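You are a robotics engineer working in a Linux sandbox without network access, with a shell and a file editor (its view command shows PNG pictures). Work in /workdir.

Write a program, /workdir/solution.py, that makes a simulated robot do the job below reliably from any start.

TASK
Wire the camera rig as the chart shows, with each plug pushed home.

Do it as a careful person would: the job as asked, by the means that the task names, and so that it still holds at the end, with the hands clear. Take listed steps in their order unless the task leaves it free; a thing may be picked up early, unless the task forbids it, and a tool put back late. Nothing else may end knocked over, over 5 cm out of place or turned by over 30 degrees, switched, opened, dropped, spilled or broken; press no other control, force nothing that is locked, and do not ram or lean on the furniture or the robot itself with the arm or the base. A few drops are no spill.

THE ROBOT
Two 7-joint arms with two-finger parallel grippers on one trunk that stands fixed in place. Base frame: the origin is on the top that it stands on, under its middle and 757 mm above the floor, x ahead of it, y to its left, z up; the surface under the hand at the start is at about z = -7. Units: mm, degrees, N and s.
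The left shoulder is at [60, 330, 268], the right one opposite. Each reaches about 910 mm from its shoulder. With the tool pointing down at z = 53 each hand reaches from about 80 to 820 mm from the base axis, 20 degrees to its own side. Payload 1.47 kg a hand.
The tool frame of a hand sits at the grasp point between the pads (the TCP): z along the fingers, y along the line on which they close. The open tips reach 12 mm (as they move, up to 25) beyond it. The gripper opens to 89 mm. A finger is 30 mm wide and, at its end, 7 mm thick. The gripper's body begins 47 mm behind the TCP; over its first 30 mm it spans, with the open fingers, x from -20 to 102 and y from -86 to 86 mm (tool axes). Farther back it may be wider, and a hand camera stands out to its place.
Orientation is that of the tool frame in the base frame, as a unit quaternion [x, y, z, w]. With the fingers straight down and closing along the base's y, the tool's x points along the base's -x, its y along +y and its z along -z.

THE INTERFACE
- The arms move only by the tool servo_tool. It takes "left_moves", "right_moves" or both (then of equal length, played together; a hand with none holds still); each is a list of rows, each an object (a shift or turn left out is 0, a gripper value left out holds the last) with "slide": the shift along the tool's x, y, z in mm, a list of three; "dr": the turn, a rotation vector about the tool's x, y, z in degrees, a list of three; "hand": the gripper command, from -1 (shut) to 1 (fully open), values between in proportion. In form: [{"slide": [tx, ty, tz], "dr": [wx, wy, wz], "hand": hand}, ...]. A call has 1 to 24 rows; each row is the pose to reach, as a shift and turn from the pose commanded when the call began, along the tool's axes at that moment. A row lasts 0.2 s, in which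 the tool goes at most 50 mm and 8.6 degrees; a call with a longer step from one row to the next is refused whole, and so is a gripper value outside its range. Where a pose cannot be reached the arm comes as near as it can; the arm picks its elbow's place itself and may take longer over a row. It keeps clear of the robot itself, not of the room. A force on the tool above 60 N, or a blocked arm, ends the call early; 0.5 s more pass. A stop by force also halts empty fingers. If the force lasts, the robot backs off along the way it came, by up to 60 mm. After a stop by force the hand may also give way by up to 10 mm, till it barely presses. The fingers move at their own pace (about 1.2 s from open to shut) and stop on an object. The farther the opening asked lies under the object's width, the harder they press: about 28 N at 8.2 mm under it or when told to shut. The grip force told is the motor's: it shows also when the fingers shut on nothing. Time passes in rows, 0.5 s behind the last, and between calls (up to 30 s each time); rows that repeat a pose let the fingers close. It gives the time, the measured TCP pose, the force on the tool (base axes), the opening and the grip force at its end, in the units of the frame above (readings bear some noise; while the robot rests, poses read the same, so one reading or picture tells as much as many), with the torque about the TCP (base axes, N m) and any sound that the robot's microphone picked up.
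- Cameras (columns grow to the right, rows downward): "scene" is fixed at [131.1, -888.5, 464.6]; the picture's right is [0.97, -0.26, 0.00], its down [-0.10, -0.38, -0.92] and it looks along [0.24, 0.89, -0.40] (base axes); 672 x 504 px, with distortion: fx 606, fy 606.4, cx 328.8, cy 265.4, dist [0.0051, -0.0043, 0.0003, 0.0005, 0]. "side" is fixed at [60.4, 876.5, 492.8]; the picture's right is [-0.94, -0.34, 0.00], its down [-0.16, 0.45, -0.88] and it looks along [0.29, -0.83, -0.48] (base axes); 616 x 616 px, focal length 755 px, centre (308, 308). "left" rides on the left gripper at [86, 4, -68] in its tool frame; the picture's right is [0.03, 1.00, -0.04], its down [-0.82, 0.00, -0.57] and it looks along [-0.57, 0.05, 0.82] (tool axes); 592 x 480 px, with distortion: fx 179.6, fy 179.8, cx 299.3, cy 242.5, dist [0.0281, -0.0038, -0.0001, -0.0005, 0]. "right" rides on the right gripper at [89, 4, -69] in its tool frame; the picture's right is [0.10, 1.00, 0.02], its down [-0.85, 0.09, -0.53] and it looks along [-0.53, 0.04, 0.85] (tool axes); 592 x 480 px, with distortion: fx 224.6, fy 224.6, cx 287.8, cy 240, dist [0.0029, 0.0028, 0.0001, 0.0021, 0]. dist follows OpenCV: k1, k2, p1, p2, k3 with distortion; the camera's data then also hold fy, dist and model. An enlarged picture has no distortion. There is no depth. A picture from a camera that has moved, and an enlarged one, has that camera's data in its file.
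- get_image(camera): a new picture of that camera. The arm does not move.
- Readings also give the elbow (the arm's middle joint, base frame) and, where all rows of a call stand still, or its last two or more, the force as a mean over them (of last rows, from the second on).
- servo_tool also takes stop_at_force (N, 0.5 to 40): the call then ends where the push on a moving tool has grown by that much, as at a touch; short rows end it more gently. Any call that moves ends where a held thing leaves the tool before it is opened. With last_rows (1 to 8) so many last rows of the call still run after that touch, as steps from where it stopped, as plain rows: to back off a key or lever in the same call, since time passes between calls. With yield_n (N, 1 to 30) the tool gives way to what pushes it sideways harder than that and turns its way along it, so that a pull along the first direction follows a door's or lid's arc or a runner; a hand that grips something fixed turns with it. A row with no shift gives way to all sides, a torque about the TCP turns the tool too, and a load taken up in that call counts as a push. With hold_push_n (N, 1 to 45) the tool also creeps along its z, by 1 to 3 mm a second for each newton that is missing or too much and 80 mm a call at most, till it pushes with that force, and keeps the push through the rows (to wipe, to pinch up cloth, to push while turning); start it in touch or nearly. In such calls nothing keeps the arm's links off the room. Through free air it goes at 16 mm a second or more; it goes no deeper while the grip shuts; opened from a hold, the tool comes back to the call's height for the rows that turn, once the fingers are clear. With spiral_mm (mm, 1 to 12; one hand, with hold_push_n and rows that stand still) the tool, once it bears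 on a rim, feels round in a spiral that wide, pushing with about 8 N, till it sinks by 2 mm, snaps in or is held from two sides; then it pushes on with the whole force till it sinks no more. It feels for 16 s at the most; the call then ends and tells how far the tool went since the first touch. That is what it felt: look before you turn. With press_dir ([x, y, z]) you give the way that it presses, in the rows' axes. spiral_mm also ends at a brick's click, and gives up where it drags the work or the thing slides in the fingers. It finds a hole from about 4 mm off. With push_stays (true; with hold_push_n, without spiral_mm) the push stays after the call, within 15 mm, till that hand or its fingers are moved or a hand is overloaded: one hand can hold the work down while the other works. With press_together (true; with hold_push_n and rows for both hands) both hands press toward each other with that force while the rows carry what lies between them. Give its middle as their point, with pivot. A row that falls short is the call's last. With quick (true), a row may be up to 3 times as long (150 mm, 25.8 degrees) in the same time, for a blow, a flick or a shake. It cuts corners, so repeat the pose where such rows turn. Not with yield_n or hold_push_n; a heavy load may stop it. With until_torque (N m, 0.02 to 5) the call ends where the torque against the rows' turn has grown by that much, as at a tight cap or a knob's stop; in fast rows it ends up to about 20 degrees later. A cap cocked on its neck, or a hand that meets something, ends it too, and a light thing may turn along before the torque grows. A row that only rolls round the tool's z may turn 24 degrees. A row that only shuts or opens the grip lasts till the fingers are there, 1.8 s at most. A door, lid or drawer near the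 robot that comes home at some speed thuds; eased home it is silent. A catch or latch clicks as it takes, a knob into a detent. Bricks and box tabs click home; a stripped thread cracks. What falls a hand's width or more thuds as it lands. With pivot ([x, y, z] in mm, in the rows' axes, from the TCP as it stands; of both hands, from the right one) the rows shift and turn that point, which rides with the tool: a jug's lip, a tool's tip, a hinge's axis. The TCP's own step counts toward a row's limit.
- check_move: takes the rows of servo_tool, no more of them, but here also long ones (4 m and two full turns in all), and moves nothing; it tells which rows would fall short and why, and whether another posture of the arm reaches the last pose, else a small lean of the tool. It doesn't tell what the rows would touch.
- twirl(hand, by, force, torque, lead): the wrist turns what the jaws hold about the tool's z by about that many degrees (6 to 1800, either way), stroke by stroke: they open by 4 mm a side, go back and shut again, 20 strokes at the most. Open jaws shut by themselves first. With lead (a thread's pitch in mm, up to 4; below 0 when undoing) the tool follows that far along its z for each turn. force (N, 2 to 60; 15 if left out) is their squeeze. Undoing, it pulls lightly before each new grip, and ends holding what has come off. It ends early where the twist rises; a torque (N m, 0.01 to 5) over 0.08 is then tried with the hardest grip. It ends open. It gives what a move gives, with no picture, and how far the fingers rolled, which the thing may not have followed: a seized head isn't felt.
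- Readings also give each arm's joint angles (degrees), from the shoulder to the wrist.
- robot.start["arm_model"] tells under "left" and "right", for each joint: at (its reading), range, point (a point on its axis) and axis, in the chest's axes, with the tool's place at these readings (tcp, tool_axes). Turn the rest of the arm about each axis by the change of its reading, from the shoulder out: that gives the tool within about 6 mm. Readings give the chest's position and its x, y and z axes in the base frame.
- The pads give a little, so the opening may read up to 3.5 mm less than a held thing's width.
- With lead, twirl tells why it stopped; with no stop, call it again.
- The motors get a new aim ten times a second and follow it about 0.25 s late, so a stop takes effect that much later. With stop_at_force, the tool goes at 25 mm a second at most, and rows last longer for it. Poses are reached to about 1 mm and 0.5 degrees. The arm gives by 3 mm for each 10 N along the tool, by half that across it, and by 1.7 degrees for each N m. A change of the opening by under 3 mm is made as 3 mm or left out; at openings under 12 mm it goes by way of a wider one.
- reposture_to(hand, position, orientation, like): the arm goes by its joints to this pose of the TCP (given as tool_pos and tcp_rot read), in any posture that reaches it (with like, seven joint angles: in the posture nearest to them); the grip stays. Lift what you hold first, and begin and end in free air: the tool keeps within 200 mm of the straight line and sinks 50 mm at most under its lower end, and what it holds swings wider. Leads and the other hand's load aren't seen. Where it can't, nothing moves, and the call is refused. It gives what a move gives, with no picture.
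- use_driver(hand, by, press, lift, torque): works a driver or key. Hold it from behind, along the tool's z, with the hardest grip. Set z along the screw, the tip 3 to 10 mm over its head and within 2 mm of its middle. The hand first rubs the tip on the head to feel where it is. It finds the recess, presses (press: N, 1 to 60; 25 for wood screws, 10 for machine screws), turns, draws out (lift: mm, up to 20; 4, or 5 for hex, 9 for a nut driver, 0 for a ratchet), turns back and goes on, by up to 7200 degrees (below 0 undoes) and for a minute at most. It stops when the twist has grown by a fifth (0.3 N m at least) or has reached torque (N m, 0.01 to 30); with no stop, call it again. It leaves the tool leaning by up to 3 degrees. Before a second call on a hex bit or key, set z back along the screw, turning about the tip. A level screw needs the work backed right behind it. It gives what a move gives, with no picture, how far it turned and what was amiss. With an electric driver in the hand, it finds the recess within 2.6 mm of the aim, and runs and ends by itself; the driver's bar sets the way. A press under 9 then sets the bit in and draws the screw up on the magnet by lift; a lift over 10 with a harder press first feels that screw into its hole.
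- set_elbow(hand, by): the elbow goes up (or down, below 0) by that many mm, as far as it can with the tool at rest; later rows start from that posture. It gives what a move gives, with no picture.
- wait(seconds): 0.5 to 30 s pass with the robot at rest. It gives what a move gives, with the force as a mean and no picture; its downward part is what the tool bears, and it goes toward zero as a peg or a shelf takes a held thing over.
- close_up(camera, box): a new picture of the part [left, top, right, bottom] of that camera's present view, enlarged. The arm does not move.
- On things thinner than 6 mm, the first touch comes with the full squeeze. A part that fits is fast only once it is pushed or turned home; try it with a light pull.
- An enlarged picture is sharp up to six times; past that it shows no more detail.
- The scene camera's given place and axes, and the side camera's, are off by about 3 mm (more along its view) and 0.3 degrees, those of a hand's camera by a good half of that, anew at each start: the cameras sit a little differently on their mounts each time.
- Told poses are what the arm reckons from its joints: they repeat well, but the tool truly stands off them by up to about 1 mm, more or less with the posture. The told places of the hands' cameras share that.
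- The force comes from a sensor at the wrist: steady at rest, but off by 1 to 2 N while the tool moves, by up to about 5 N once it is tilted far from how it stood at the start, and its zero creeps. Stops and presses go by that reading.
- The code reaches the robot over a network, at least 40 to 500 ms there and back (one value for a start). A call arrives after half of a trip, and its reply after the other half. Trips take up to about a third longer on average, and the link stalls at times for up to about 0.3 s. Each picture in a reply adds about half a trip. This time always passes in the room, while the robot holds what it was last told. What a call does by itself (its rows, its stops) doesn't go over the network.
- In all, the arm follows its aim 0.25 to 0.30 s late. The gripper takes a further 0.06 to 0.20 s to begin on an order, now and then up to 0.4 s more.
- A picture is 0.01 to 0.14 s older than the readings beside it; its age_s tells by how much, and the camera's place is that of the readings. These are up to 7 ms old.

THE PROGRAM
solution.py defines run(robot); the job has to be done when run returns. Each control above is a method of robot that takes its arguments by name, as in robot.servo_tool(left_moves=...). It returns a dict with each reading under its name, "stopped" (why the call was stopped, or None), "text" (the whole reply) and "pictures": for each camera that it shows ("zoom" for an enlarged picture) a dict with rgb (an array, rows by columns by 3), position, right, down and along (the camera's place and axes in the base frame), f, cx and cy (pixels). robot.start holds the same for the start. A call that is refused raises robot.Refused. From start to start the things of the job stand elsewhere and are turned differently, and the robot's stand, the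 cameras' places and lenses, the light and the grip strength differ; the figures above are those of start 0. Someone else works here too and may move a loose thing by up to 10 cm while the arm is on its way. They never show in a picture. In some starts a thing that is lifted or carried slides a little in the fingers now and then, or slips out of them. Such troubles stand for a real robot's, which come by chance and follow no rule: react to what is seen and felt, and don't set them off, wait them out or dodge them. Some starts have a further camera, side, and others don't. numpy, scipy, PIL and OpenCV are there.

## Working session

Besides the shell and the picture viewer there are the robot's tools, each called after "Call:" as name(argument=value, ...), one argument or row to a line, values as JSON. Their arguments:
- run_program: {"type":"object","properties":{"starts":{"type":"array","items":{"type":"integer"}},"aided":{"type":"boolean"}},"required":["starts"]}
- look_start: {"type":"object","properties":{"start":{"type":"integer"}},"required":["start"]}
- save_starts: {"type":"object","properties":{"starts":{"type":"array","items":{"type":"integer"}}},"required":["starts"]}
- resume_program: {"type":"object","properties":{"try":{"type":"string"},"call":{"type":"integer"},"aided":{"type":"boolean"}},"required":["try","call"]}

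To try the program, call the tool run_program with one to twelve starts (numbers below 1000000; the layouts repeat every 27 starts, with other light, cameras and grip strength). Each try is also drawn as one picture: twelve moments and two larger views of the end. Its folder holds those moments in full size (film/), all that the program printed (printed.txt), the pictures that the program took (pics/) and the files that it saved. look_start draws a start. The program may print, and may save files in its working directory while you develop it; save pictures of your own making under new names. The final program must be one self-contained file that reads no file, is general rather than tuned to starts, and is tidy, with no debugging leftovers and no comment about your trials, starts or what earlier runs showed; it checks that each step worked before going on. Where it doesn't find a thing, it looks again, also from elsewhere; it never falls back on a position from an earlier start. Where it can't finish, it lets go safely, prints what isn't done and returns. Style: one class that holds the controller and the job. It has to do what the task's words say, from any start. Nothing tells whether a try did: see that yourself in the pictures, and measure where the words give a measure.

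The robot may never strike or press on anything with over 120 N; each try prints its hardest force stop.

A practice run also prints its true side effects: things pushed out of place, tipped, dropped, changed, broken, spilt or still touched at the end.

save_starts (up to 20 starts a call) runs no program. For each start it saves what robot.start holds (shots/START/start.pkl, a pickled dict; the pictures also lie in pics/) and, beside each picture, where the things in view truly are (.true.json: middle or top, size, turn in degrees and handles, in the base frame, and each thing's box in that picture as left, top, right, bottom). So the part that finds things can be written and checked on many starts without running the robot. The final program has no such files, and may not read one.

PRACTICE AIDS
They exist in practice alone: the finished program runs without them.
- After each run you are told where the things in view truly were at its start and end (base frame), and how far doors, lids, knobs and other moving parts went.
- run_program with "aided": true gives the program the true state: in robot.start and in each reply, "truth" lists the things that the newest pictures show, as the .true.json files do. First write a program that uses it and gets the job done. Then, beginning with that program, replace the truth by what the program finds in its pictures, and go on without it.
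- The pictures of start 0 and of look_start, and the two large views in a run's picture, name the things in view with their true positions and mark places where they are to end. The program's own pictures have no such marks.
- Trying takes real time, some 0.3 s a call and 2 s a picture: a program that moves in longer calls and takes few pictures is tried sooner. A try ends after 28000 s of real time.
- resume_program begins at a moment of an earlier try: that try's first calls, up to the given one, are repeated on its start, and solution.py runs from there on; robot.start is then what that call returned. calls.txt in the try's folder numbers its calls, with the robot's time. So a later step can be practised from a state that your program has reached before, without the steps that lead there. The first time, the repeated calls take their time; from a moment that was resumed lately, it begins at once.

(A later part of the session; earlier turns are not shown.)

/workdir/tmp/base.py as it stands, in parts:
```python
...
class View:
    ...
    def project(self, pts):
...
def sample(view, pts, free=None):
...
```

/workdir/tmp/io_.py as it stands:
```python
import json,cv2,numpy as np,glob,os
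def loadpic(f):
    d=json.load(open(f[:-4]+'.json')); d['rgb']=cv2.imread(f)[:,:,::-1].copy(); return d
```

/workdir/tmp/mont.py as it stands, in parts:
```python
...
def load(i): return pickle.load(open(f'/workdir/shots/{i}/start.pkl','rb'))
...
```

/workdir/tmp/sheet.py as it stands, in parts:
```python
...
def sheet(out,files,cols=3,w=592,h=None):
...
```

Call:
run_program(
  starts=[0,1,2,3,4,6],
  aided=true,
)

```text
start 0: the program ran to its end; ended at 49 s after 48 calls; force stops 0; side effects: none; picture: runs/004_start0/film.png
truly, at the start (base frame, mm): red lead middle [125.0, 148.0, -4.0]; red plug middle [198.0, 219.0, -1.0], turned -83.0 degrees; red plug middle [258.0, 219.0, -1.0], turned -51.0 degrees; blue lead middle [234.0, 322.0, -4.0]; blue plug middle [257.0, 426.0, -1.0], turned -43.0 degrees; blue plug middle [336.0, 420.0, -1.0], turned -27.0 degrees; black lead middle [189.0, -8.0, -4.0]; black plug middle [287.0, 84.0, -1.0], turned -42.0 degrees; black plug middle [287.0, 33.0, -1.0], turned -40.0 degrees; green lead middle [191.0, -141.0, -3.0]; green plug middle [278.0, -211.0, -1.0], turned -89.0 degrees; green plug middle [341.0, -85.0, -1.0], turned -79.0 degrees; white lead middle [240.0, -98.0, -4.0]; white plug middle [368.0, -113.0, -1.0], turned -77.0 degrees; white plug middle [348.0, -27.0, -1.0], turned -77.0 degrees; yellow lead middle [266.0, -339.0, -4.0]
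truly, at the end (base frame, mm): red lead middle [125.0, 148.0, -4.0]; red plug middle [198.0, 219.0, -1.0], turned -83.0 degrees; red plug middle [258.0, 219.0, -1.0], turned -51.0 degrees; blue lead middle [234.0, 322.0, -4.0]; blue plug middle [257.0, 426.0, -1.0], turned -43.0 degrees; blue plug middle [336.0, 420.0, -1.0], turned -27.0 degrees; black lead middle [189.0, -8.0, -4.0]; black plug middle [287.0, 84.0, -1.0], turned -42.0 degrees; black plug middle [287.0, 33.0, -1.0], turned -40.0 degrees; green lead middle [191.0, -141.0, -3.0]; green plug middle [278.0, -211.0, -1.0], turned -89.0 degrees; green plug middle [341.0, -85.0, -1.0], turned -79.0 degrees; white lead middle [240.0, -98.0, -4.0]; white plug middle [368.0, -113.0, -1.0], turned -77.0 degrees; white plug middle [348.0, -27.0, -1.0], turned -77.0 degrees; yellow lead middle [266.0, -339.0, -4.0]
1.285649061203003 [432.89401476  45.30752683   0.        ] 4.0
over 5.2 [287.8, 274.9, 299.3] [-0.034, 0.984, -0.007, -0.175] F [-0.4, 0.0, 0.0] M [-0.01, -0.06, 0.0] w 88.8 0.1 None []
over 5.2 [319.4, -203.8, 299.4] [-0.032, 0.985, -0.005, -0.169] F [0.6, -0.2, -0.3] M [0.04, 0.08, -0.01] w 88.8 0.0 None []
real 38.413954973220825

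start 1: the program ran to its end; ended at 56 s after 48 calls; force stops 0; side effects: none; picture: runs/004_start1/film.png
truly, at the start (base frame, mm): red lead middle [284.0, 178.0, 2.0]; red plug middle [421.0, 158.0, 6.0], turned -116.0 degrees; red plug middle [382.0, 79.0, 6.0], turned -115.0 degrees; blue lead middle [299.0, 252.0, 4.0]; blue plug middle [332.0, 400.0, 6.0], turned -21.0 degrees; blue plug middle [409.0, 292.0, 6.0], turned -29.0 degrees; black lead middle [289.0, 98.0, 3.0]; black plug middle [412.0, 118.0, 6.0], turned -103.0 degrees; black plug middle [404.0, 28.0, 6.0], turned -102.0 degrees; green lead middle [226.0, -207.0, 3.0]; green plug middle [338.0, -259.0, 6.0], turned -89.0 degrees; green plug middle [357.0, -144.0, 6.0], turned -74.0 degrees; white lead middle [268.0, -7.0, 2.0]; white plug middle [350.0, -102.0, 6.0], turned -110.0 degrees; white plug middle [384.0, -44.0, 6.0], turned -140.0 degrees; yellow lead middle [232.0, -228.0, 2.0]
truly, at the end (base frame, mm): red lead middle [284.0, 178.0, 2.0]; red plug middle [421.0, 158.0, 6.0], turned -116.0 degrees; red plug middle [382.0, 79.0, 6.0], turned -115.0 degrees; blue lead middle [299.0, 252.0, 4.0]; blue plug middle [332.0, 400.0, 6.0], turned -21.0 degrees; blue plug middle [409.0, 292.0, 6.0], turned -29.0 degrees; black lead middle [289.0, 98.0, 3.0]; black plug middle [412.0, 118.0, 6.0], turned -103.0 degrees; black plug middle [404.0, 28.0, 6.0], turned -102.0 degrees; green lead middle [226.0, -207.0, 3.0]; green plug middle [338.0, -259.0, 6.0], turned -89.0 degrees; green plug middle [357.0, -144.0, 6.0], turned -74.0 degrees; white lead middle [268.0, -7.0, 2.0]; white plug middle [350.0, -102.0, 6.0], turned -110.0 degrees; white plug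 middle [384.0, -44.0, 6.0], turned -140.0 degrees; yellow lead middle [232.0, -228.0, 2.0]
1.2922040224075317 [486.64986326  -7.80452364   0.        ] -8.0
over 4.4 [391.6, 248.2, 300.2] [0.067, 0.983, 0.012, -0.171] F [-0.6, 0.2, -0.5] M [-0.01, -0.06, 0.01] w 88.8 0.1 None []
over 4.4 [324.5, -227.0, 299.8] [0.066, 0.983, 0.013, -0.17] F [0.0, -0.2, -0.2] M [0.02, 0.02, -0.01] w 88.8 0.0 None []
real 42.446619272232056

start 2: the program ran to its end; ended at 59 s after 48 calls; force stops 0; side effects: none; picture: runs/004_start2/film.png
truly, at the start (base frame, mm): red lead middle [282.0, 318.0, -4.0]; red plug middle [404.0, 258.0, -1.0], turned -133.0 degrees; red plug middle [346.0, 196.0, -1.0], turned -136.0 degrees; blue lead middle [255.0, 386.0, -4.0]; blue plug middle [370.0, 432.0, -1.0], turned -84.0 degrees; blue plug middle [380.0, 347.0, 0.0], turned -92.0 degrees; black lead middle [322.0, 161.0, -5.0]; black plug middle [479.0, 135.0, -1.0], turned -99.0 degrees; black plug middle [349.0, 57.0, -1.0], turned -142.0 degrees; green lead middle [222.0, -126.0, -2.0]; green plug middle [310.0, -243.0, -1.0], turned -129.0 degrees; green plug middle [324.0, -157.0, -1.0], turned -139.0 degrees; white lead middle [251.0, -57.0, -4.0]; white plug middle [357.0, -88.0, -1.0], turned -78.0 degrees; white plug middle [383.0, -11.0, -1.0], turned -88.0 degrees; yellow lead middle [129.0, -105.0, -1.0]
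truly, at the end (base frame, mm): red lead middle [282.0, 318.0, -4.0]; red plug middle [404.0, 258.0, -1.0], turned -133.0 degrees; red plug middle [346.0, 196.0, -1.0], turned -136.0 degrees; blue lead middle [255.0, 386.0, -4.0]; blue plug middle [370.0, 432.0, -1.0], turned -84.0 degrees; blue plug middle [380.0, 347.0, 0.0], turned -92.0 degrees; black lead middle [322.0, 161.0, -5.0]; black plug middle [479.0, 135.0, -1.0], turned -99.0 degrees; black plug middle [349.0, 57.0, -1.0], turned -142.0 degrees; green lead middle [222.0, -126.0, -2.0]; green plug middle [310.0, -243.0, -1.0], turned -129.0 degrees; green plug middle [324.0, -157.0, -1.0], turned -139.0 degrees; white lead middle [251.0, -57.0, -4.0]; white plug middle [357.0, -88.0, -1.0], turned -78.0 degrees; white plug middle [383.0, -11.0, -1.0], turned -88.0 degrees; yellow lead middle [129.0, -105.0, -1.0]
1.1591352224349976 [482.32446368   8.72420415   0.        ] -13.0
over 4.8 [409.5, 273.0, 300.3] [0.114, 0.978, 0.022, -0.174] F [-0.1, 0.0, -0.1] M [0.0, -0.01, 0.0] w 88.8 0.1 None []
over 4.8 [301.2, -196.0, 299.6] [0.11, 0.979, 0.021, -0.172] F [0.2, 0.1, 0.0] M [0.0, 0.06, 0.0] w 88.8 0.0 None []
real 42.961342573165894

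start 3: the program ran to its end; ended at 46 s after 48 calls; force stops 0; side effects: none; picture: runs/004_start3/film.png
truly, at the start (base frame, mm): red lead middle [327.0, 187.0, 3.0]; red plug middle [430.0, 104.0, 6.0], turned -146.0 degrees; red plug middle [411.0, 93.0, 6.0], turned -116.0 degrees; blue lead middle [313.0, 295.0, 2.0]; blue plug middle [385.0, 409.0, 5.0], turned -48.0 degrees; blue plug middle [427.0, 334.0, 5.0], turned -48.0 degrees; black lead middle [279.0, 39.0, 3.0]; black plug middle [396.0, -11.0, 6.0], turned -137.0 degrees; black plug middle [353.0, -56.0, 6.0], turned -118.0 degrees; green lead middle [170.0, -119.0, 3.0]; green plug middle [273.0, -221.0, 5.0], turned -133.0 degrees; green plug middle [263.0, -137.0, 5.0], turned -163.0 degrees; white lead middle [198.0, 0.0, 2.0]; white plug middle [312.0, -70.0, 5.0], turned -104.0 degrees; white plug middle [321.0, 25.0, 5.0], turned -95.0 degrees; yellow lead middle [143.0, -202.0, 4.0]
truly, at the end (base frame, mm): red lead middle [327.0, 187.0, 3.0]; red plug middle [430.0, 104.0, 6.0], turned -146.0 degrees; red plug middle [411.0, 93.0, 6.0], turned -116.0 degrees; blue lead middle [313.0, 295.0, 2.0]; blue plug middle [385.0, 409.0, 5.0], turned -48.0 degrees; blue plug middle [427.0, 334.0, 5.0], turned -48.0 degrees; black lead middle [279.0, 39.0, 3.0]; black plug middle [396.0, -11.0, 6.0], turned -137.0 degrees; black plug middle [353.0, -56.0, 6.0], turned -118.0 degrees; green lead middle [170.0, -119.0, 3.0]; green plug middle [273.0, -221.0, 5.0], turned -133.0 degrees; green plug middle [263.0, -137.0, 5.0], turned -163.0 degrees; white lead middle [198.0, 0.0, 2.0]; white plug middle [312.0, -70.0, 5.0], turned -104.0 degrees; white plug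 middle [321.0, 25.0, 5.0], turned -95.0 degrees; yellow lead middle [143.0, -202.0, 4.0]
1.1718592643737793 [454.7537457    1.01526966   0.        ] -14.0
over 3.8 [386.3, 265.8, 300.7] [0.119, 0.978, 0.018, -0.171] F [0.0, 0.5, 0.5] M [-0.08, -0.03, 0.02] w 88.8 0.0 None []
over 3.8 [270.5, -200.5, 300.5] [0.121, 0.977, 0.022, -0.172] F [0.0, 0.0, 0.3] M [0.0, -0.02, -0.01] w 88.8 0.0 None []
real 36.66778087615967

start 4: the program ran to its end; ended at 53 s after 48 calls; force stops 0; side effects: none; picture: runs/004_start4/film.png
truly, at the start (base frame, mm): red lead middle [254.0, 131.0, -1.0]; red plug middle [408.0, 114.0, 3.0], turned -118.0 degrees; red plug middle [346.0, 61.0, 3.0], turned -102.0 degrees; blue lead middle [379.0, 370.0, -1.0]; blue plug middle [473.0, 320.0, 3.0], turned 177.0 degrees; blue plug middle [361.0, 207.0, 3.0], turned -176.0 degrees; black lead middle [245.0, -16.0, -1.0]; black plug middle [375.0, -42.0, 3.0], turned -118.0 degrees; black plug middle [319.0, -123.0, 3.0], turned -124.0 degrees; green lead middle [147.0, -114.0, 4.0]; green plug middle [270.0, -202.0, 3.0], turned -121.0 degrees; green plug middle [247.0, -109.0, 5.0], turned -115.0 degrees; white lead middle [211.0, -103.0, 1.0]; white plug middle [323.0, -163.0, 3.0], turned -95.0 degrees; white plug middle [341.0, -73.0, 3.0], turned -97.0 degrees; yellow lead middle [163.0, -208.0, 0.0]
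truly, at the end (base frame, mm): red lead middle [254.0, 131.0, -1.0]; red plug middle [408.0, 114.0, 3.0], turned -118.0 degrees; red plug middle [346.0, 61.0, 3.0], turned -102.0 degrees; blue lead middle [379.0, 370.0, -1.0]; blue plug middle [473.0, 320.0, 3.0], turned 177.0 degrees; blue plug middle [361.0, 207.0, 3.0], turned -176.0 degrees; black lead middle [245.0, -16.0, -1.0]; black plug middle [375.0, -42.0, 3.0], turned -118.0 degrees; black plug middle [319.0, -123.0, 3.0], turned -124.0 degrees; green lead middle [147.0, -114.0, 4.0]; green plug middle [270.0, -202.0, 3.0], turned -121.0 degrees; green plug middle [247.0, -109.0, 5.0], turned -115.0 degrees; white lead middle [211.0, -103.0, 1.0]; white plug middle [323.0, -163.0, 3.0], turned -95.0 degrees; white plug middle [341.0, -73.0, 3.0], turned -97.0 degrees; yellow lead middle [163.0, -208.0, 0.0]
1.1507705450057983 [452.62339523 -81.93327829   0.        ] -14.0
over 3.8 [385.5, 182.1, 299.8] [0.122, 0.978, 0.022, -0.17] F [0.5, 0.2, -0.5] M [0.0, 0.07, 0.0] w 88.8 0.1 None []
over 3.8 [268.2, -283.6, 299.3] [0.119, 0.979, 0.023, -0.166] F [-0.2, 0.2, 0.1] M [-0.04, -0.03, 0.01] w 88.8 0.0 None []
real 40.40470004081726

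start 6: the program ran to its end; ended at 70 s after 48 calls; force stops 0; side effects: none; picture: runs/004_start6/film.png
truly, at the start (base frame, mm): red lead middle [206.0, 88.0, -5.0]; red plug middle [350.0, 94.0, -1.0], turned -101.0 degrees; red plug middle [323.0, 57.0, -1.0], turned -85.0 degrees; blue lead middle [176.0, 206.0, -5.0]; blue plug middle [286.0, 285.0, -1.0], turned -73.0 degrees; blue plug middle [278.0, 233.0, -1.0], turned -44.0 degrees; black lead middle [256.0, -94.0, -5.0]; black plug middle [373.0, -72.0, -1.0], turned -96.0 degrees; black plug middle [378.0, -91.0, -1.0], turned -75.0 degrees; green lead middle [303.0, -325.0, -5.0]; green plug middle [431.0, -330.0, -1.0], turned -114.0 degrees; green plug middle [398.0, -244.0, -1.0], turned -55.0 degrees; white lead middle [305.0, -176.0, -5.0]; white plug middle [432.0, -204.0, -1.0], turned -83.0 degrees; white plug middle [421.0, -117.0, -1.0], turned -83.0 degrees; yellow lead middle [361.0, -515.0, -5.0]
truly, at the end (base frame, mm): red lead middle [206.0, 88.0, -5.0]; red plug middle [350.0, 94.0, -1.0], turned -101.0 degrees; red plug middle [323.0, 57.0, -1.0], turned -85.0 degrees; blue lead middle [176.0, 206.0, -5.0]; blue plug middle [286.0, 285.0, -1.0], turned -73.0 degrees; blue plug middle [278.0, 233.0, -1.0], turned -44.0 degrees; black lead middle [256.0, -94.0, -5.0]; black plug middle [373.0, -72.0, -1.0], turned -96.0 degrees; black plug middle [378.0, -91.0, -1.0], turned -75.0 degrees; green lead middle [303.0, -325.0, -5.0]; green plug middle [431.0, -330.0, -1.0], turned -114.0 degrees; green plug middle [398.0, -244.0, -1.0], turned -55.0 degrees; white lead middle [305.0, -176.0, -5.0]; white plug middle [432.0, -204.0, -1.0], turned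 -83.0 degrees; white plug middle [421.0, -117.0, -1.0], turned -83.0 degrees; yellow lead middle [361.0, -515.0, -5.0]
1.3605064153671265 [502.00675966 -66.52979226   0.        ] 14.0
over 7.0 [317.8, 135.3, 299.8] [-0.12, 0.978, -0.022, -0.171] F [-0.1, 0.0, 0.0] M [0.01, -0.02, -0.01] w 88.8 0.1 None []
over 7.0 [434.3, -330.0, 300.0] [-0.123, 0.978, -0.021, -0.17] F [-0.1, 0.1, 1.0] M [0.01, -0.06, 0.04] w 88.8 0.2 None []
real 49.657857179641724
```

```bash
cd /workdir; ls runs; df -h . | tail -1
```

```text
003_start0
004_start0
004_start1
004_start2
004_start3
004_start4
004_start6
/dev/vda        252G  1.8G   80G   3% /
```

```bash
cd /workdir && cat >> tmp/io_.py <<'E'
import pickle
def loaddata(run,View):
    d=pickle.load(open(f'/workdir/runs/{run}/data.pkl','rb'))
    for e in d['D']:
        v=View.__new__(View); v.__dict__.update(e['view']); e['v']=v
    return d
E
python3 - <<'E'
import sys; sys.path.insert(0,'/workdir/tmp')
from base import *; from io_ import *; from sheet import sheet
D=loaddata('004_start1',View)['D']
print([e['tag'] for e in D])
sheet('/workdir/tmp/a.png',[e['v'].rgb[:,:,::-1] for e in D if e['tag']!='survey'],6,330)
E
```

```text
['survey', 'survey', 'over', 'over', 'ctl', 'ctl', 'dev', 'dev', 'plug', 'plug', 'plug', 'plug', 'plug', 'plug', 'mid', 'fing', 'ctl', 'ctl', 'dev', 'dev', 'plug', 'plug', 'plug', 'plug', 'mid', 'fing']
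```

View /workdir/tmp/a.png

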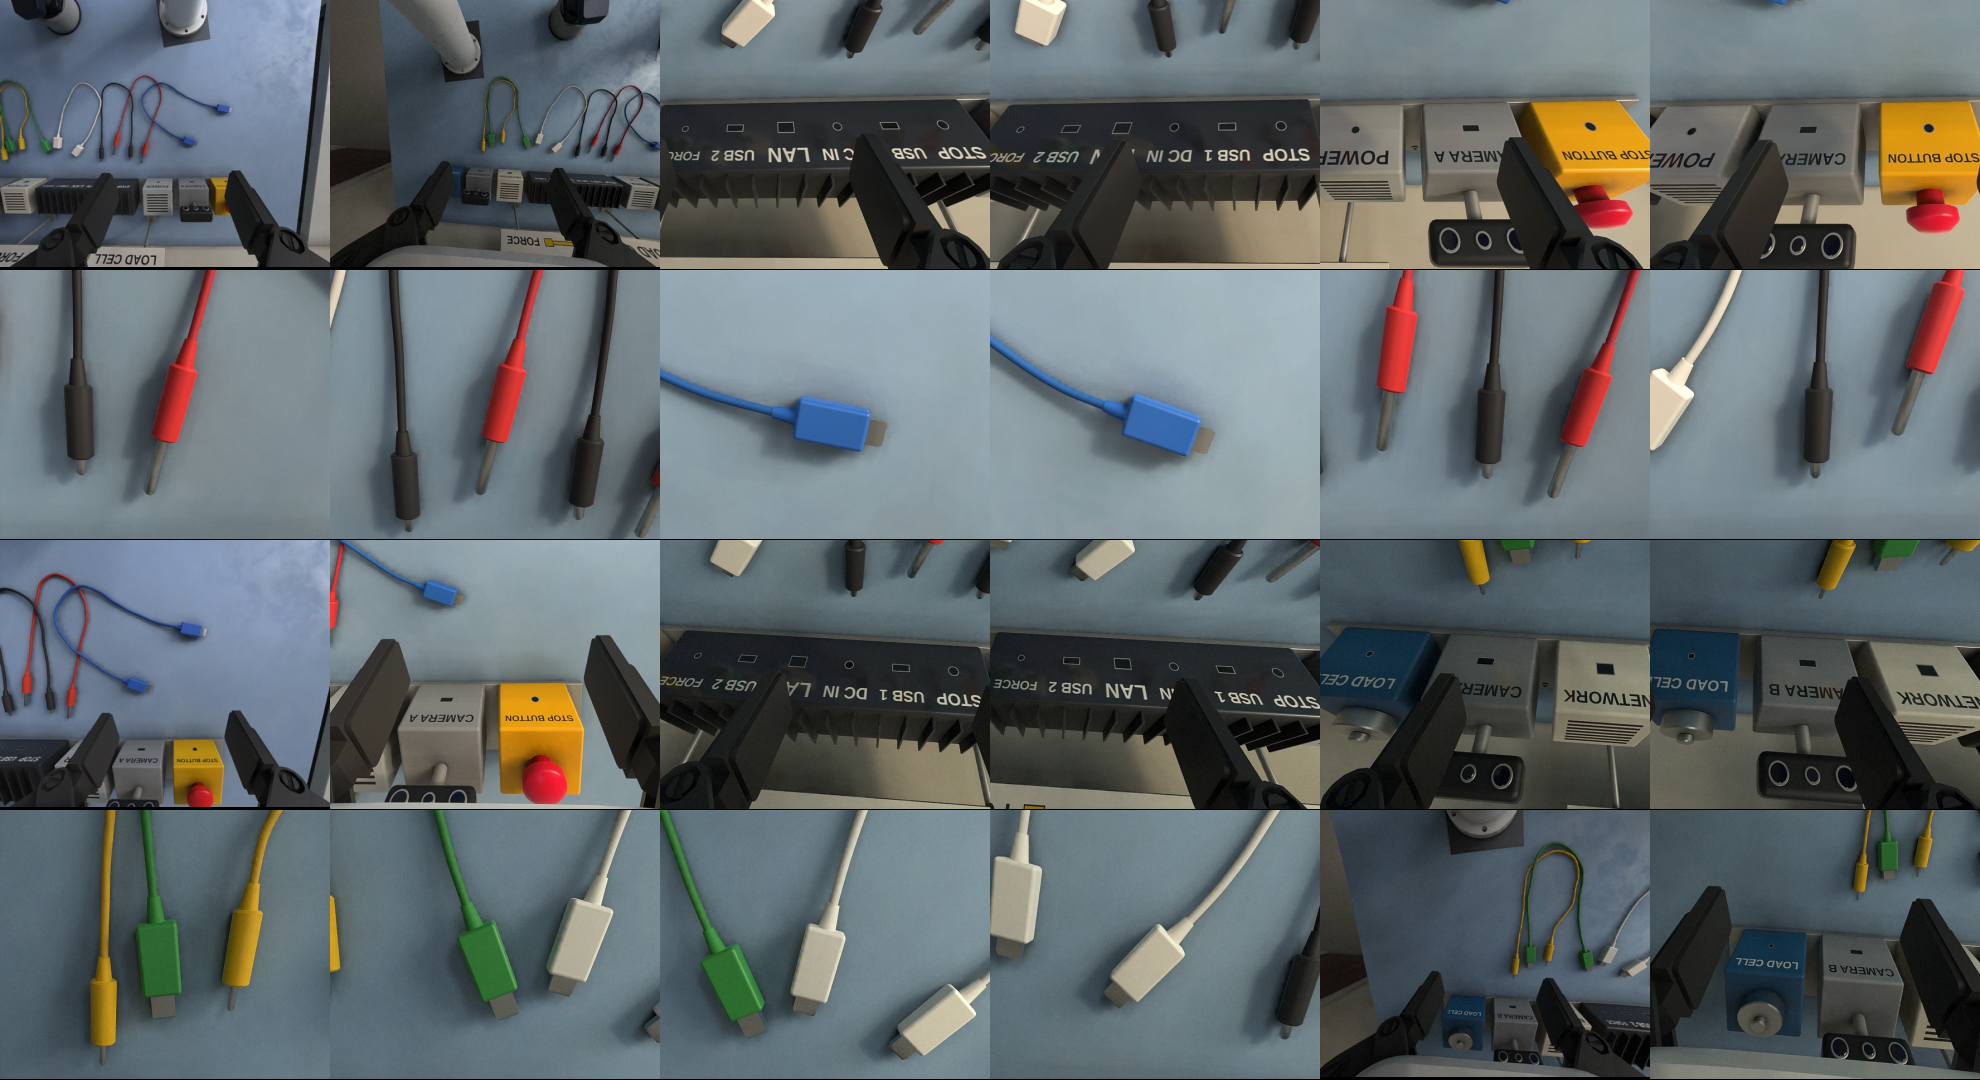

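```bash
cd /workdir && cat >> tmp/base.py <<'E'

# opening (width, height, round)
HOLES = {'red': (6.75, 6.75, True), 'blue': (12.4, 4.9, False), 'black': (5.9, 5.9, True), 'green': (12.1, 8.4, False), 'white': (12.4, 4.9, False), 'yellow': (3.9, 3.9, True)}
ORDER = list(HOLES)
CTL = dict(zip(ORDER, (105, 63, 21, -21, -63, -105)))
DEV = dict(zip(ORDER, (390, 295, 200, -200, -295, -390)))

def socket_template(colour, dark, res):
    w, h, rnd = HOLES[colour]
    n, m = int((w / 2 + 4) / res), int((h / 2 + 4) / res)
    u, z = np.meshgrid(np.arange(-n, n + 1) * res, np.arange(-m, m + 1) * res)
    d = np.hypot(u, z) - w / 2 if rnd else np.maximum(abs(u) - w / 2, abs(z) - h / 2)
    step = lambda x: 0.5 + 0.5 * np.tanh(x / 0.35)
    t = step(d) - 0.85 * step(d - 0.7) if dark else 0.8 * step(d) + 0.2 * step(d - 0.7)
    return t.astype(np.float32)

def peak(score):
    i, j = np.unravel_index(np.argmax(score[1:-1,1:-1]), score[1:-1,1:-1].shape); i+=1; j+=1
    def sub(a, b, c): return float(np.clip(0.5 * (a - c) / min(a - 2 * b + c, -1e-9),-1,1))
    return i + sub(*score[i - 1:i + 2, j]), j + sub(*score[i, j - 1:j + 2]), float(score[i, j])

def find_socket(view, at, R, colour, dark, reach=5.0, res=0.2):
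    t = socket_template(colour, dark, res)
    k = int(reach / res)
    n, m = t.shape[1] // 2 + k, t.shape[0] // 2 + k
    u, z = np.meshgrid(np.arange(-n, n + 1) * res, np.arange(-m, m + 1) * res)
    im, ok = sample(view, at + np.stack([0 * u, u, z], -1) @ R.T)
    g = im.mean(-1) if dark else im.max(-1)
    i, j, s = peak(cv2.matchTemplate(g, t, cv2.TM_CCOEFF_NORMED))
    return at + R @ [0, (j - k) * res, (i - k) * res], s

def find_row(view, at, R):
    res=0.4
    u, z = np.meshgrid(np.arange(-160, 160, res), np.arange(-35, 35, res))
    im, ok = sample(view, at + np.stack([0 * u, u, z], -1) @ R.T)
    g=im.mean(-1); maps={}
    for c in ORDER:
        t=socket_template(c,True,res)
        s=cv2.matchTemplate(g,t,cv2.TM_CCOEFF_NORMED)
        s=np.pad(s,((t.shape[0]//2,)*2,(t.shape[1]//2,)*2))*ok
        maps[c]=cv2.dilate(s,np.ones((5,5)))
    best=(-9,)
    for sc in np.arange(0.88,1.125,0.01):
        for tilt in np.arange(-0.05,0.051,0.01):
            tot=sum(np.roll(maps[c],(-int(round(CTL[c]*tilt/res)),-int(round(CTL[c]*sc/res))),(0,1)) for c in ORDER)
            k=np.unravel_index(np.argmax(tot),tot.shape)
            if tot[k]>best[0]: best=(tot[k],u[k],z[k],sc,tilt)
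    s,u0,z0,sc,tilt=best
    return {c:find_socket(view,at+R@[0,u0+sc*CTL[c],z0+tilt*CTL[c]],R,c,True,2.5) for c in ORDER}

def meet(rays):
    A=np.zeros((3,3));b=np.zeros(3)
    for o,p in rays:
        d=(p-o)/np.linalg.norm(p-o); M=np.eye(3)-np.outer(d,d); A+=M; b+=M@o
    x=np.linalg.solve(A,b)
    return x,max(np.linalg.norm(np.cross(x-o,p-o))/np.linalg.norm(p-o) for o,p in rays)
E
cat > tmp/t3.py <<'E'
import sys,time; sys.path.insert(0,'/workdir/tmp')
from base import *; from io_ import *; from sheet import sheet
np.set_printoptions(precision=2,suppress=True,linewidth=200)
acc={}
for run in sorted(glob.glob('/workdir/runs/004*')):
    d=loaddata(os.path.basename(run),View); D=d['D']
    o,yaw=D[2]['rig']; R=Rot.from_euler('z',yaw,degrees=True).as_matrix()
    print(run[-7:],[ (t['size'],t['foot_top_z']) for t in d['truth'] if t['name']=='red plug'][0])
    for h in('left','right'):
        V=[e['v'] for e in D if e['hand']==h and e['tag']=='ctl']
        F=[find_row(v,o+[0,0,29],R) for v in V]
        P={c:meet([(v.pos,f[c][0]) for v,f in zip(V,F)]) for c in ORDER}
        X=np.array([P[c][0] for c in ORDER]); U=np.array([CTL[c] for c in ORDER])
        cen=X.mean(0); e=U@(X-cen)/(U@U); sc=np.linalg.norm(e); y2=np.degrees(np.arctan2(-e[0],e[1])); R2=Rot.from_euler('z',y2,degrees=True).as_matrix()
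        out=[]
        V2=[e['v'] for e in D if e['hand']==h and e['tag']=='dev']
        for c in (ORDER[:3] if h=='left' else ORDER[3:]):
            f=[find_socket(v,cen+R2@[0,DEV[c]*sc,0],R2,c,False,8) for v in V2]
            x,err=meet([(v.pos,q[0]) for v,q in zip(V2,f)])
            out.append(f'{(x-cen)@R2/[1,sc,1]} {min(q[1] for q in f):.2f}')
        print(h[0],cen,f'yaw {y2:.2f} sc {sc:.4f} minncc {min(f[c][1] for f in F for c in ORDER):.2f} res {abs(X-cen-np.outer(U,e)).max():.2f} gap {max(P[c][1] for c in ORDER):.2f}',*out)
        for c in ORDER:
            u,z=np.meshgrid(np.arange(-100,101)*0.1,np.arange(-80,81)*0.1)
            k=int(np.argmin([np.linalg.norm(v.pos-P[c][0]) for v in V]))
            acc[c]=acc.get(c,0)+sample(V[k],P[c][0]+np.stack([0*u,u,z],-1)@R2.T*sc)[0].mean(-1)
for c in ORDER:
    a=acc[c]; print(c,(np.argmax(a[80,100:])+100-np.argmax(a[80,:100]))*0.1,(np.argmax(a[80:,100])+80-np.argmax(a[:80,100]))*0.1)
E
python3 tmp/t3.py
```

```text
_start0 ([13.0, 13.0, 71.0], [-7.0, 6.0])
l [431.4   40.52  22.99] yaw 4.70 sc 0.9981 minncc 0.84 res 0.08 gap 0.21 [  0.62 390.91   0.54] 0.98 [  0.63 295.79   0.3 ] 0.98 [  0.61 200.56   0.06] 0.98
r [431.6   42.18  26.4 ] yaw 4.67 sc 0.9973 minncc 0.82 res 0.04 gap 0.15 [   0.52 -201.89    0.03] 0.98 [   0.51 -297.64    0.09] 0.98 [   0.51 -393.46    0.02] 0.81
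_start1 ([13.0, 13.0, 73.0], [0.0, 13.0])
l [475.99 -10.33  36.  ] yaw -8.68 sc 1.0255 minncc 0.49 res 1.62 gap 0.20 [ -0.06 382.18  -0.93] 0.70 [ -1.09 287.61  -0.12] 0.94 [ -1.86 195.12   0.53] 0.98
r [477.62  -8.66  33.8 ] yaw -8.12 sc 1.0211 minncc 0.50 res 1.12 gap 0.14 [   0.   -195.81   -0.35] 0.97 [   0.08 -288.92   -0.31] 0.96 [  -0.1  -382.13   -0.21] 0.85
_start2 ([12.0, 12.0, 69.0], [-7.0, 5.0])
l [481.78   7.22  26.  ] yaw -12.45 sc 0.9688 minncc 0.91 res 0.05 gap 0.18 [  7.35 392.01  -8.28] 0.17 [  0.   303.26   0.05] 0.83 [  0.36 206.51  -0.48] 0.99
r [483.86   5.59  23.1 ] yaw -12.37 sc 0.9700 minncc 0.89 res 0.05 gap 0.08 [  -0.24 -206.01   -0.16] 0.99 [  -0.01 -303.28   -0.16] 0.89 [   3.06 -386.23   -5.66] 0.12
_start3 ([13.0, 13.0, 71.0], [-1.0, 12.0])
l [449.18   1.2   31.5 ] yaw -14.31 sc 0.9938 minncc 0.80 res 0.09 gap 0.07 [ -0.21 391.97   0.46] 0.94 [  0.04 296.6    0.33] 0.98 [  0.06 201.17   0.32] 0.99
r [452.32   1.2   31.03] yaw -13.94 sc 0.9929 minncc 0.86 res 0.08 gap 0.05 [  -1.5  -201.23   -0.34] 0.99 [  -1.71 -297.07   -0.1 ] 0.99 [  -2.01 -392.82    0.09] 0.92
_start4 ([13.0, 13.0, 74.0], [-3.0, 10.0])
l [444.21 -80.37  31.92] yaw -14.27 sc 1.0311 minncc 0.49 res 1.30 gap 0.08 [-14.35 378.35   7.82] 0.19 [  0.14 287.28   0.64] 0.84 [  1.82 194.05  -0.65] 0.97
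r [447.37 -79.56  30.19] yaw -14.38 sc 1.0311 minncc 0.50 res 0.89 gap 0.07 [  -0.76 -193.57    0.48] 0.96 [  -0.   -287.25    0.03] 0.74 [  -4.64 -389.48   -0.21] 0.30
_start6 ([13.0, 13.0, 74.0], [-7.0, 6.0])
l [496.62 -66.98  26.11] yaw 14.14 sc 1.0382 minncc 0.65 res 0.37 gap 0.37 [  2.5  396.75   2.64] 0.19 [  0.02 287.27  -0.37] 0.62 [ -0.31 192.47   0.36] 0.95
r [499.67 -65.59  25.21] yaw 14.23 sc 1.0394 minncc 0.66 res 0.19 gap 0.24 [   1.   -192.4     0.28] 0.96 [  -0.01 -287.28    0.77] 0.61 [   0.95 -385.4    -4.83] 0.27
red 7.9 7.9
blue 13.4 6.0
black 7.0 6.9
green 13.200000000000001 9.3
white 13.100000000000001 6.1000000000000005
yellow 5.0 5.0
```

```bash
cd /workdir && cat > tmp/t4.py <<'E'
import sys,time; sys.path.insert(0,'/workdir/tmp')
from base import *; from io_ import *; from sheet import sheet
np.set_printoptions(precision=2,suppress=True,linewidth=200)
ims=[]
for run in sorted(glob.glob('/workdir/runs/004*')):
    d=loaddata(os.path.basename(run),View); D=d['D']
    o,yaw=D[2]['rig']; R=Rot.from_euler('z',yaw,degrees=True).as_matrix()
    for h in('left',):
        V=[e['v'] for e in D if e['hand']==h and e['tag']=='ctl']
        F=[find_row(v,o+[0,0,29],R) for v in V]
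        P={c:meet([(v.pos,f[c][0]) for v,f in zip(V,F)]) for c in ORDER}
        X=np.array([P[c][0] for c in ORDER]); U=np.array([CTL[c] for c in ORDER])
        cen=X.mean(0); e=U@(X-cen)/(U@U); sc=np.linalg.norm(e); y2=np.degrees(np.arctan2(-e[0],e[1])); R2=Rot.from_euler('z',y2,degrees=True).as_matrix()
        print(run[-7:],((X-cen)@R2).T.round(2).tolist(),[round(f[c][1],2) for f in F for c in ORDER])
        u,z=np.meshgrid(np.arange(135,-135,-0.15),np.arange(9,-9,-0.15))
        ims.append(np.clip(sample(V[0],cen+np.stack([0*u,u,z],-1)@R2.T)[0]*1.8,0,255).astype(np.uint8)[:,:,::-1])
cv2.imwrite('/workdir/tmp/a.png',np.vstack(ims))
E
python3 tmp/t4.py
```

```text
_start0 [[0.05, -0.02, -0.02, -0.08, 0.03, 0.03], [104.76, 62.86, 21.0, -20.9, -62.87, -104.86], [0.19, 0.15, 0.04, -0.04, -0.1, -0.24]] [0.89, 0.86, 0.93, 0.88, 0.84, 0.88, 0.89, 0.87, 0.93, 0.89, 0.84, 0.9]
_start1 [[0.12, 0.3, 0.34, -1.65, 0.49, 0.4], [107.54, 64.88, 21.24, -21.43, -64.32, -107.9], [-0.33, -0.25, -0.24, 0.82, -0.09, 0.11]] [0.67, 0.55, 0.68, 0.51, 0.52, 0.68, 0.62, 0.53, 0.64, 0.49, 0.5, 0.66]
_start2 [[0.0, 0.05, -0.04, -0.04, 0.01, 0.02], [101.72, 61.05, 20.35, -20.35, -61.03, -101.73], [0.24, 0.11, 0.06, -0.05, -0.12, -0.24]] [0.91, 0.93, 0.96, 0.93, 0.93, 0.95, 0.97, 0.93, 0.97, 0.93, 0.92, 0.95]
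_start3 [[0.05, -0.04, 0.0, -0.09, 0.07, 0.01], [104.41, 62.57, 20.85, -20.89, -62.64, -104.29], [-0.13, -0.05, -0.02, 0.05, 0.03, 0.12]] [0.9, 0.85, 0.92, 0.81, 0.83, 0.87, 0.86, 0.84, 0.9, 0.8, 0.84, 0.85]
_start4 [[0.76, -0.84, 0.6, -1.4, 0.55, 0.33], [108.44, 64.51, 21.68, -21.41, -64.61, -108.61], [-0.16, 0.68, -0.3, 0.64, -0.42, -0.44]] [0.64, 0.53, 0.68, 0.51, 0.5, 0.67, 0.6, 0.5, 0.64, 0.5, 0.49, 0.67]
_start6 [[0.04, 0.03, 0.13, -0.37, 0.06, 0.12], [109.1, 65.33, 21.71, -21.76, -65.4, -108.98], [-0.65, -0.43, -0.23, 0.32, 0.39, 0.6]] [0.74, 0.65, 0.77, 0.66, 0.68, 0.76, 0.72, 0.65, 0.78, 0.66, 0.68, 0.79]
```

View /workdir/tmp/a.png

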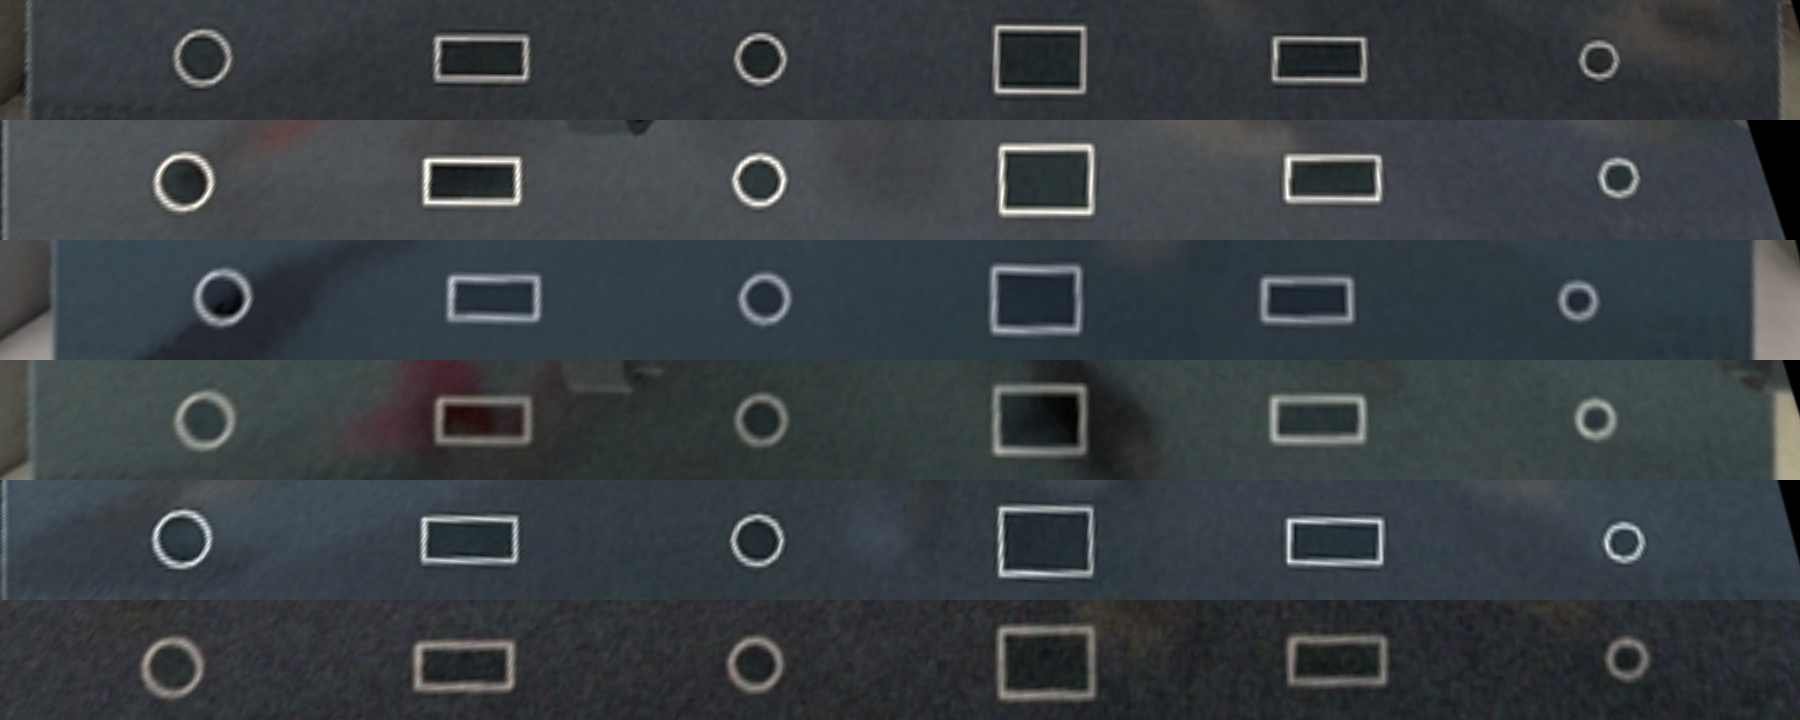

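```bash
cd /workdir && cat > tmp/t5.py <<'E'
import sys,time; sys.path.insert(0,'/workdir/tmp')
from base import *; from io_ import *; from sheet import sheet
np.set_printoptions(precision=2,suppress=True,linewidth=200)
ims=[]
for run in sorted(glob.glob('/workdir/runs/004*')):
    d=loaddata(os.path.basename(run),View); D=d['D']
    for e in D:
        if e['tag']!='fing': continue
        p,R=e['pose']; v=e['v']; print(run[-7:],e['hand'],e['width'],(v.pos-p)@R)
        row=[]
        for sg in(-1,1):
            y,z=np.meshgrid(sg*48+np.arange(-12,12,0.1),np.arange(20,-12,-0.1))
            im=np.clip(sample(v,p+np.stack([0*y+15,y,z],-1)@R.T)[0]*2.2,0,255).astype(np.uint8)[:,:,::-1].copy()
            cv2.circle(im,(int(120-sg*36),80),2,(0,255,255),-1)
            row.append(im)
        ims.append(np.hstack(row))
sheet('/workdir/tmp/a.png',ims,4,480,320)
E
python3 tmp/t5.py
```

```text
_start0 left 88.8 [ 86.39   4.53 -68.68]
_start0 right 88.8 [ 88.6    6.22 -68.99]
_start1 left 88.8 [ 85.18   4.68 -68.96]
_start1 right 88.8 [ 86.37  -0.95 -64.99]
_start2 left 88.8 [ 85.88   3.36 -68.92]
_start2 right 88.8 [ 88.36   5.07 -69.35]
_start3 left 88.8 [ 87.12   4.62 -70.42]
_start3 right 88.8 [ 92.28   4.42 -70.47]
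_start4 left 88.8 [ 83.02  -1.7  -64.12]
_start4 right 88.8 [ 81.97   6.63 -65.14]
_start6 left 88.8 [ 89.95  -3.13 -66.83]
_start6 right 88.8 [ 83.28  -3.62 -65.6 ]
```

View /workdir/tmp/a.png

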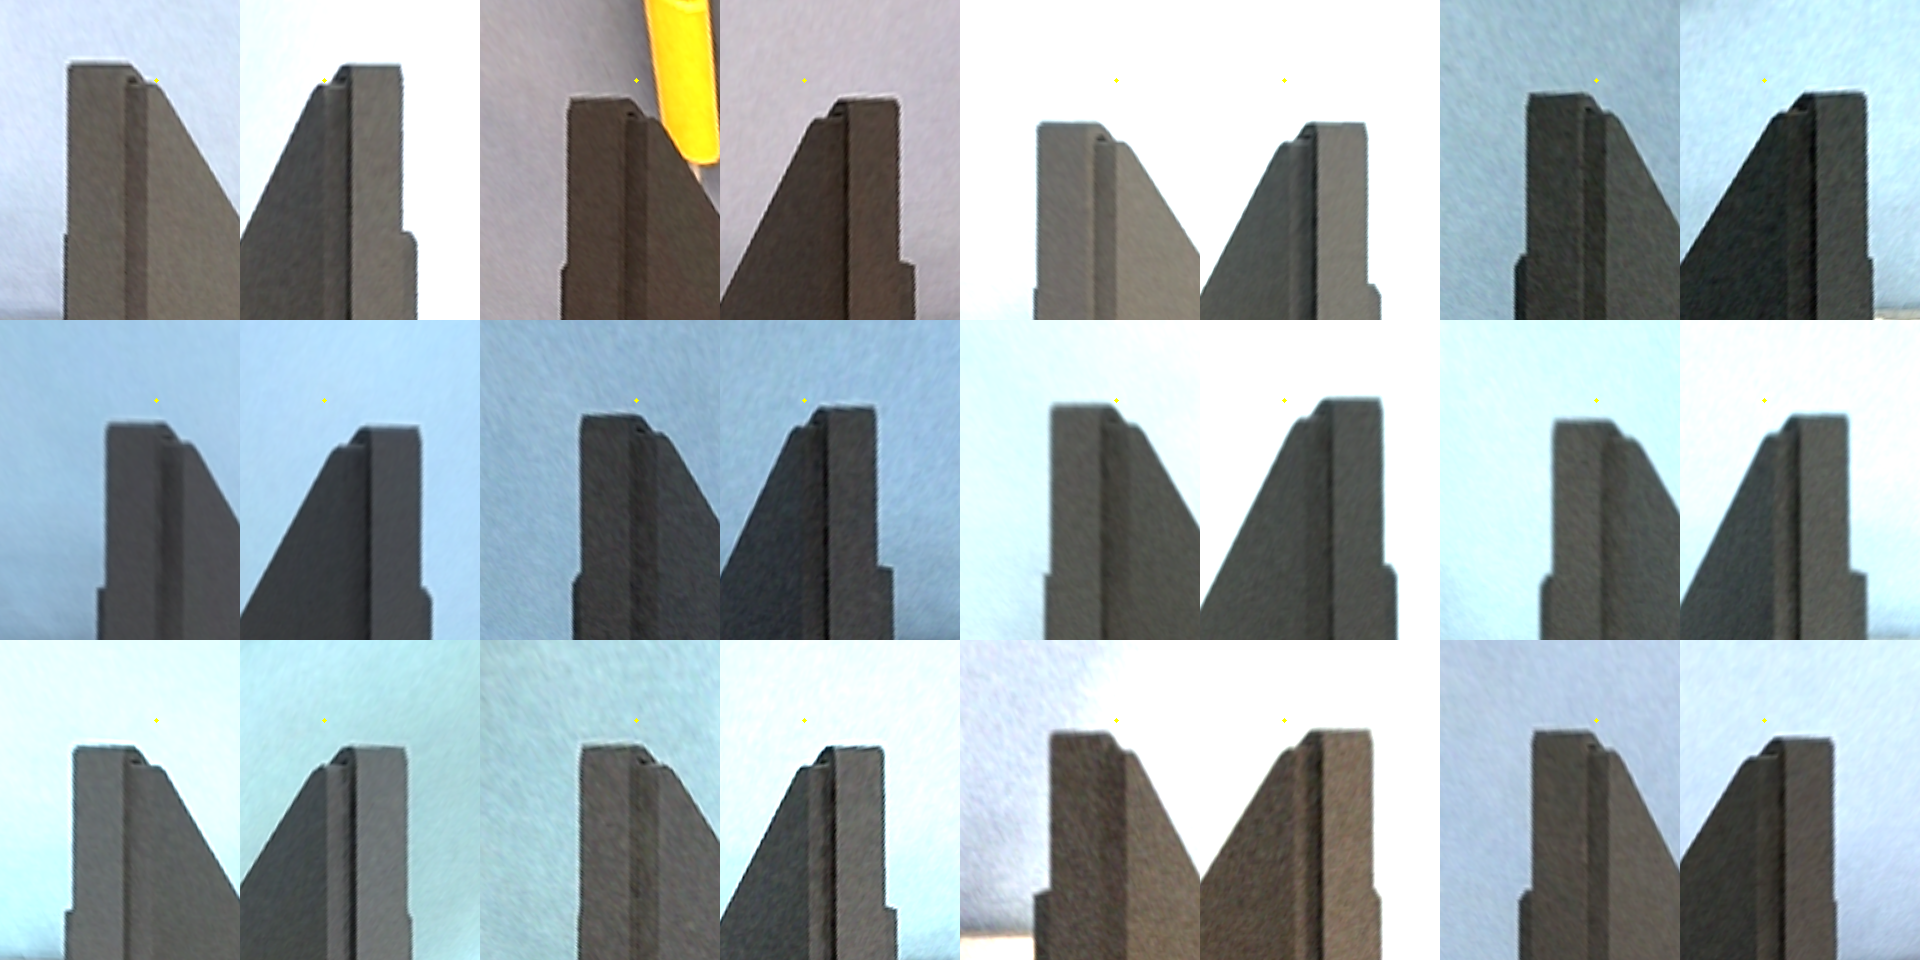

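```bash
cd /workdir && cat >> tmp/base.py <<'E'

from scipy.optimize import least_squares
from scipy import ndimage as ndi
FING=np.array([15.0,51.3,11.0,10.0,-14.0])
def finger_edges(width,F=FING):
    half=width/2; pts=[];out=[]
    for sg in(-1,1):
        for z in np.linspace(-3,7,8): pts.append([F[0],sg*(half+F[1]-44.4),z]); out.append([0,sg,0])
        for y in np.linspace(3.6,6,5): pts.append([F[0],sg*(half+y),F[2]]); out.append([0,0,1])
        for x in np.linspace(-9,9,10): pts.append([x,sg*half,F[3]]); out.append([0,-sg,0])
        for z in np.linspace(-14,4,8): pts.append([F[4],sg*half,z]); out.append([0,-sg,0])
    return np.array(pts),np.array(out,float)

def shifted(v,R,x):
    import copy
    w=copy.copy(v); w.pos=v.pos+R@x[:3]; w.axes=v.axes@Rot.from_rotvec(R@x[3:6],degrees=True).as_matrix().T; return w

def calibrate(v,pose,width,F=FING,obs=False):
    p,R=pose; pts,out=finger_edges(width,F); pts=p+pts@R.T; out=out@R.T
    L=cv2.GaussianBlur(np.log(v.rgb.astype(np.float32).mean(-1)+20),(0,0),0.7)
    def at(w,P):
        m=w.project(P); return ndi.map_coordinates(L,[m[...,1],m[...,0]],order=1,mode='nearest')
    g=np.stack(np.meshgrid(*[np.arange(-6,6.1,0.75)]*3),-1).reshape(-1,1,3)
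    P=pts-g@R.T
    sc=np.minimum(at(v,P+0.8*out)-at(v,P-0.8*out),0.7).mean(1)
    x=np.r_[g[np.argmax(sc),0],0,0,0]
    for reach in(1.5,0.8):
        w=shifted(v,R,x); t=np.arange(-reach,reach+.01,0.05)
        prof=np.exp(at(w,pts[:,None]+t[:,None]*out[:,None])); gr=ndi.gaussian_filter1d(prof,3,axis=1,order=1,mode='nearest')
        seen=w.project(pts+t[gr.argmax(1)][:,None]*out)
        along=w.project(pts+along_of(len(pts))@R.T)-w.project(pts); n=along[:,::-1]*[1,-1]; n/=np.linalg.norm(n,axis=1,keepdims=True)
        f=lambda x: np.r_[((shifted(v,R,x).project(pts)-seen)*n).sum(1)/0.4,x[:3]/2,x[3:]/0.2]
        x=least_squares(f,x,loss='soft_l1').x
    if obs: return x,seen,n
    return x,np.median(abs(f(x)[:-6]))*0.4
def along_of(n):
    return np.array(([[0,0,1]]*8+[[0,1,0]]*5+[[1,0,0]]*10+[[0,0,1]]*8)*2,float)
E
cat > tmp/t6.py <<'E'
import sys,time; sys.path.insert(0,'/workdir/tmp')
from base import *; from io_ import *; from sheet import sheet
np.set_printoptions(precision=2,suppress=True,linewidth=200)
E=[e for run in sorted(glob.glob('/workdir/runs/004*')) for e in loaddata(os.path.basename(run),View)['D'] if e['tag']=='fing']
F=FING.copy()
for it in range(3):
    O=[calibrate(e['v'],e['pose'],e['width'],F,True) for e in E]
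    def f(q):
        pts,_=finger_edges(88.8,np.r_[15,q[:4]]); r=[]
        for k,(e,(x,seen,n)) in enumerate(zip(E,O)):
            x=q[4+6*k:10+6*k]; p,R=e['pose']
            d=((shifted(e['v'],R,x).project(p+pts@R.T)-seen)*n).sum(1)/0.4
            r+=[np.sign(d)*np.sqrt(np.log1p(d*d)),x[:3]/1.5,x[3:]/0.2]
        return np.concatenate(r)
    q=least_squares(f,np.r_[F[1:],np.concatenate([o[0] for o in O])]).x; F[1:]=q[:4]; print(F)
for e in E: print(e['hand'],*calibrate(e['v'],e['pose'],e['width'],F))
E
python3 tmp/t6.py
```

```text
[ 15.    51.93  10.84  10.66 -14.43]
[ 15.    51.49   9.64  10.65 -15.5 ]
[ 15.    51.51   9.66  10.65 -15.47]
left [-1.86  0.34 -2.13  0.03  0.05 -0.07] 0.11661285237541796
right [-1.63 -1.12  1.13  0.12  0.01  0.08] 0.06089417800221663
left [-1.43 -0.43  3.49 -0.05 -0.08 -0.06] 0.06530015414521603
right [-2.25 -1.46  1.03 -0.01  0.07  0.06] 0.023216256047840465
left [-0.35 -2.58  0.65  0.01 -0.06 -0.15] 0.0319251941379259
right [ 0.97 -0.97 -2.26 -0.34 -0.07  0.12] 0.041379992034067746
left [-2.03 -1.88 -0.73 -0.28  0.23  0.11] 0.11015015538964122
right [ 0.74 -1.36 -1.65  0.04  0.07  0.3 ] 0.15997124558362463
left [-1.54 -0.18  2.04 -0.09 -0.07 -0.1 ] 0.07692823358999144
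right [ 0.3  -1.36 -0.16 -0.04 -0.03 -0.07] 0.13942405060415922
left [-1.08 -1.24 -0.25 -0.19  0.02  0.02] 0.017249439898482977
right [ 0.46 -0.73 -1.52  0.08 -0.02 -0.29] 0.07081733424420732
```

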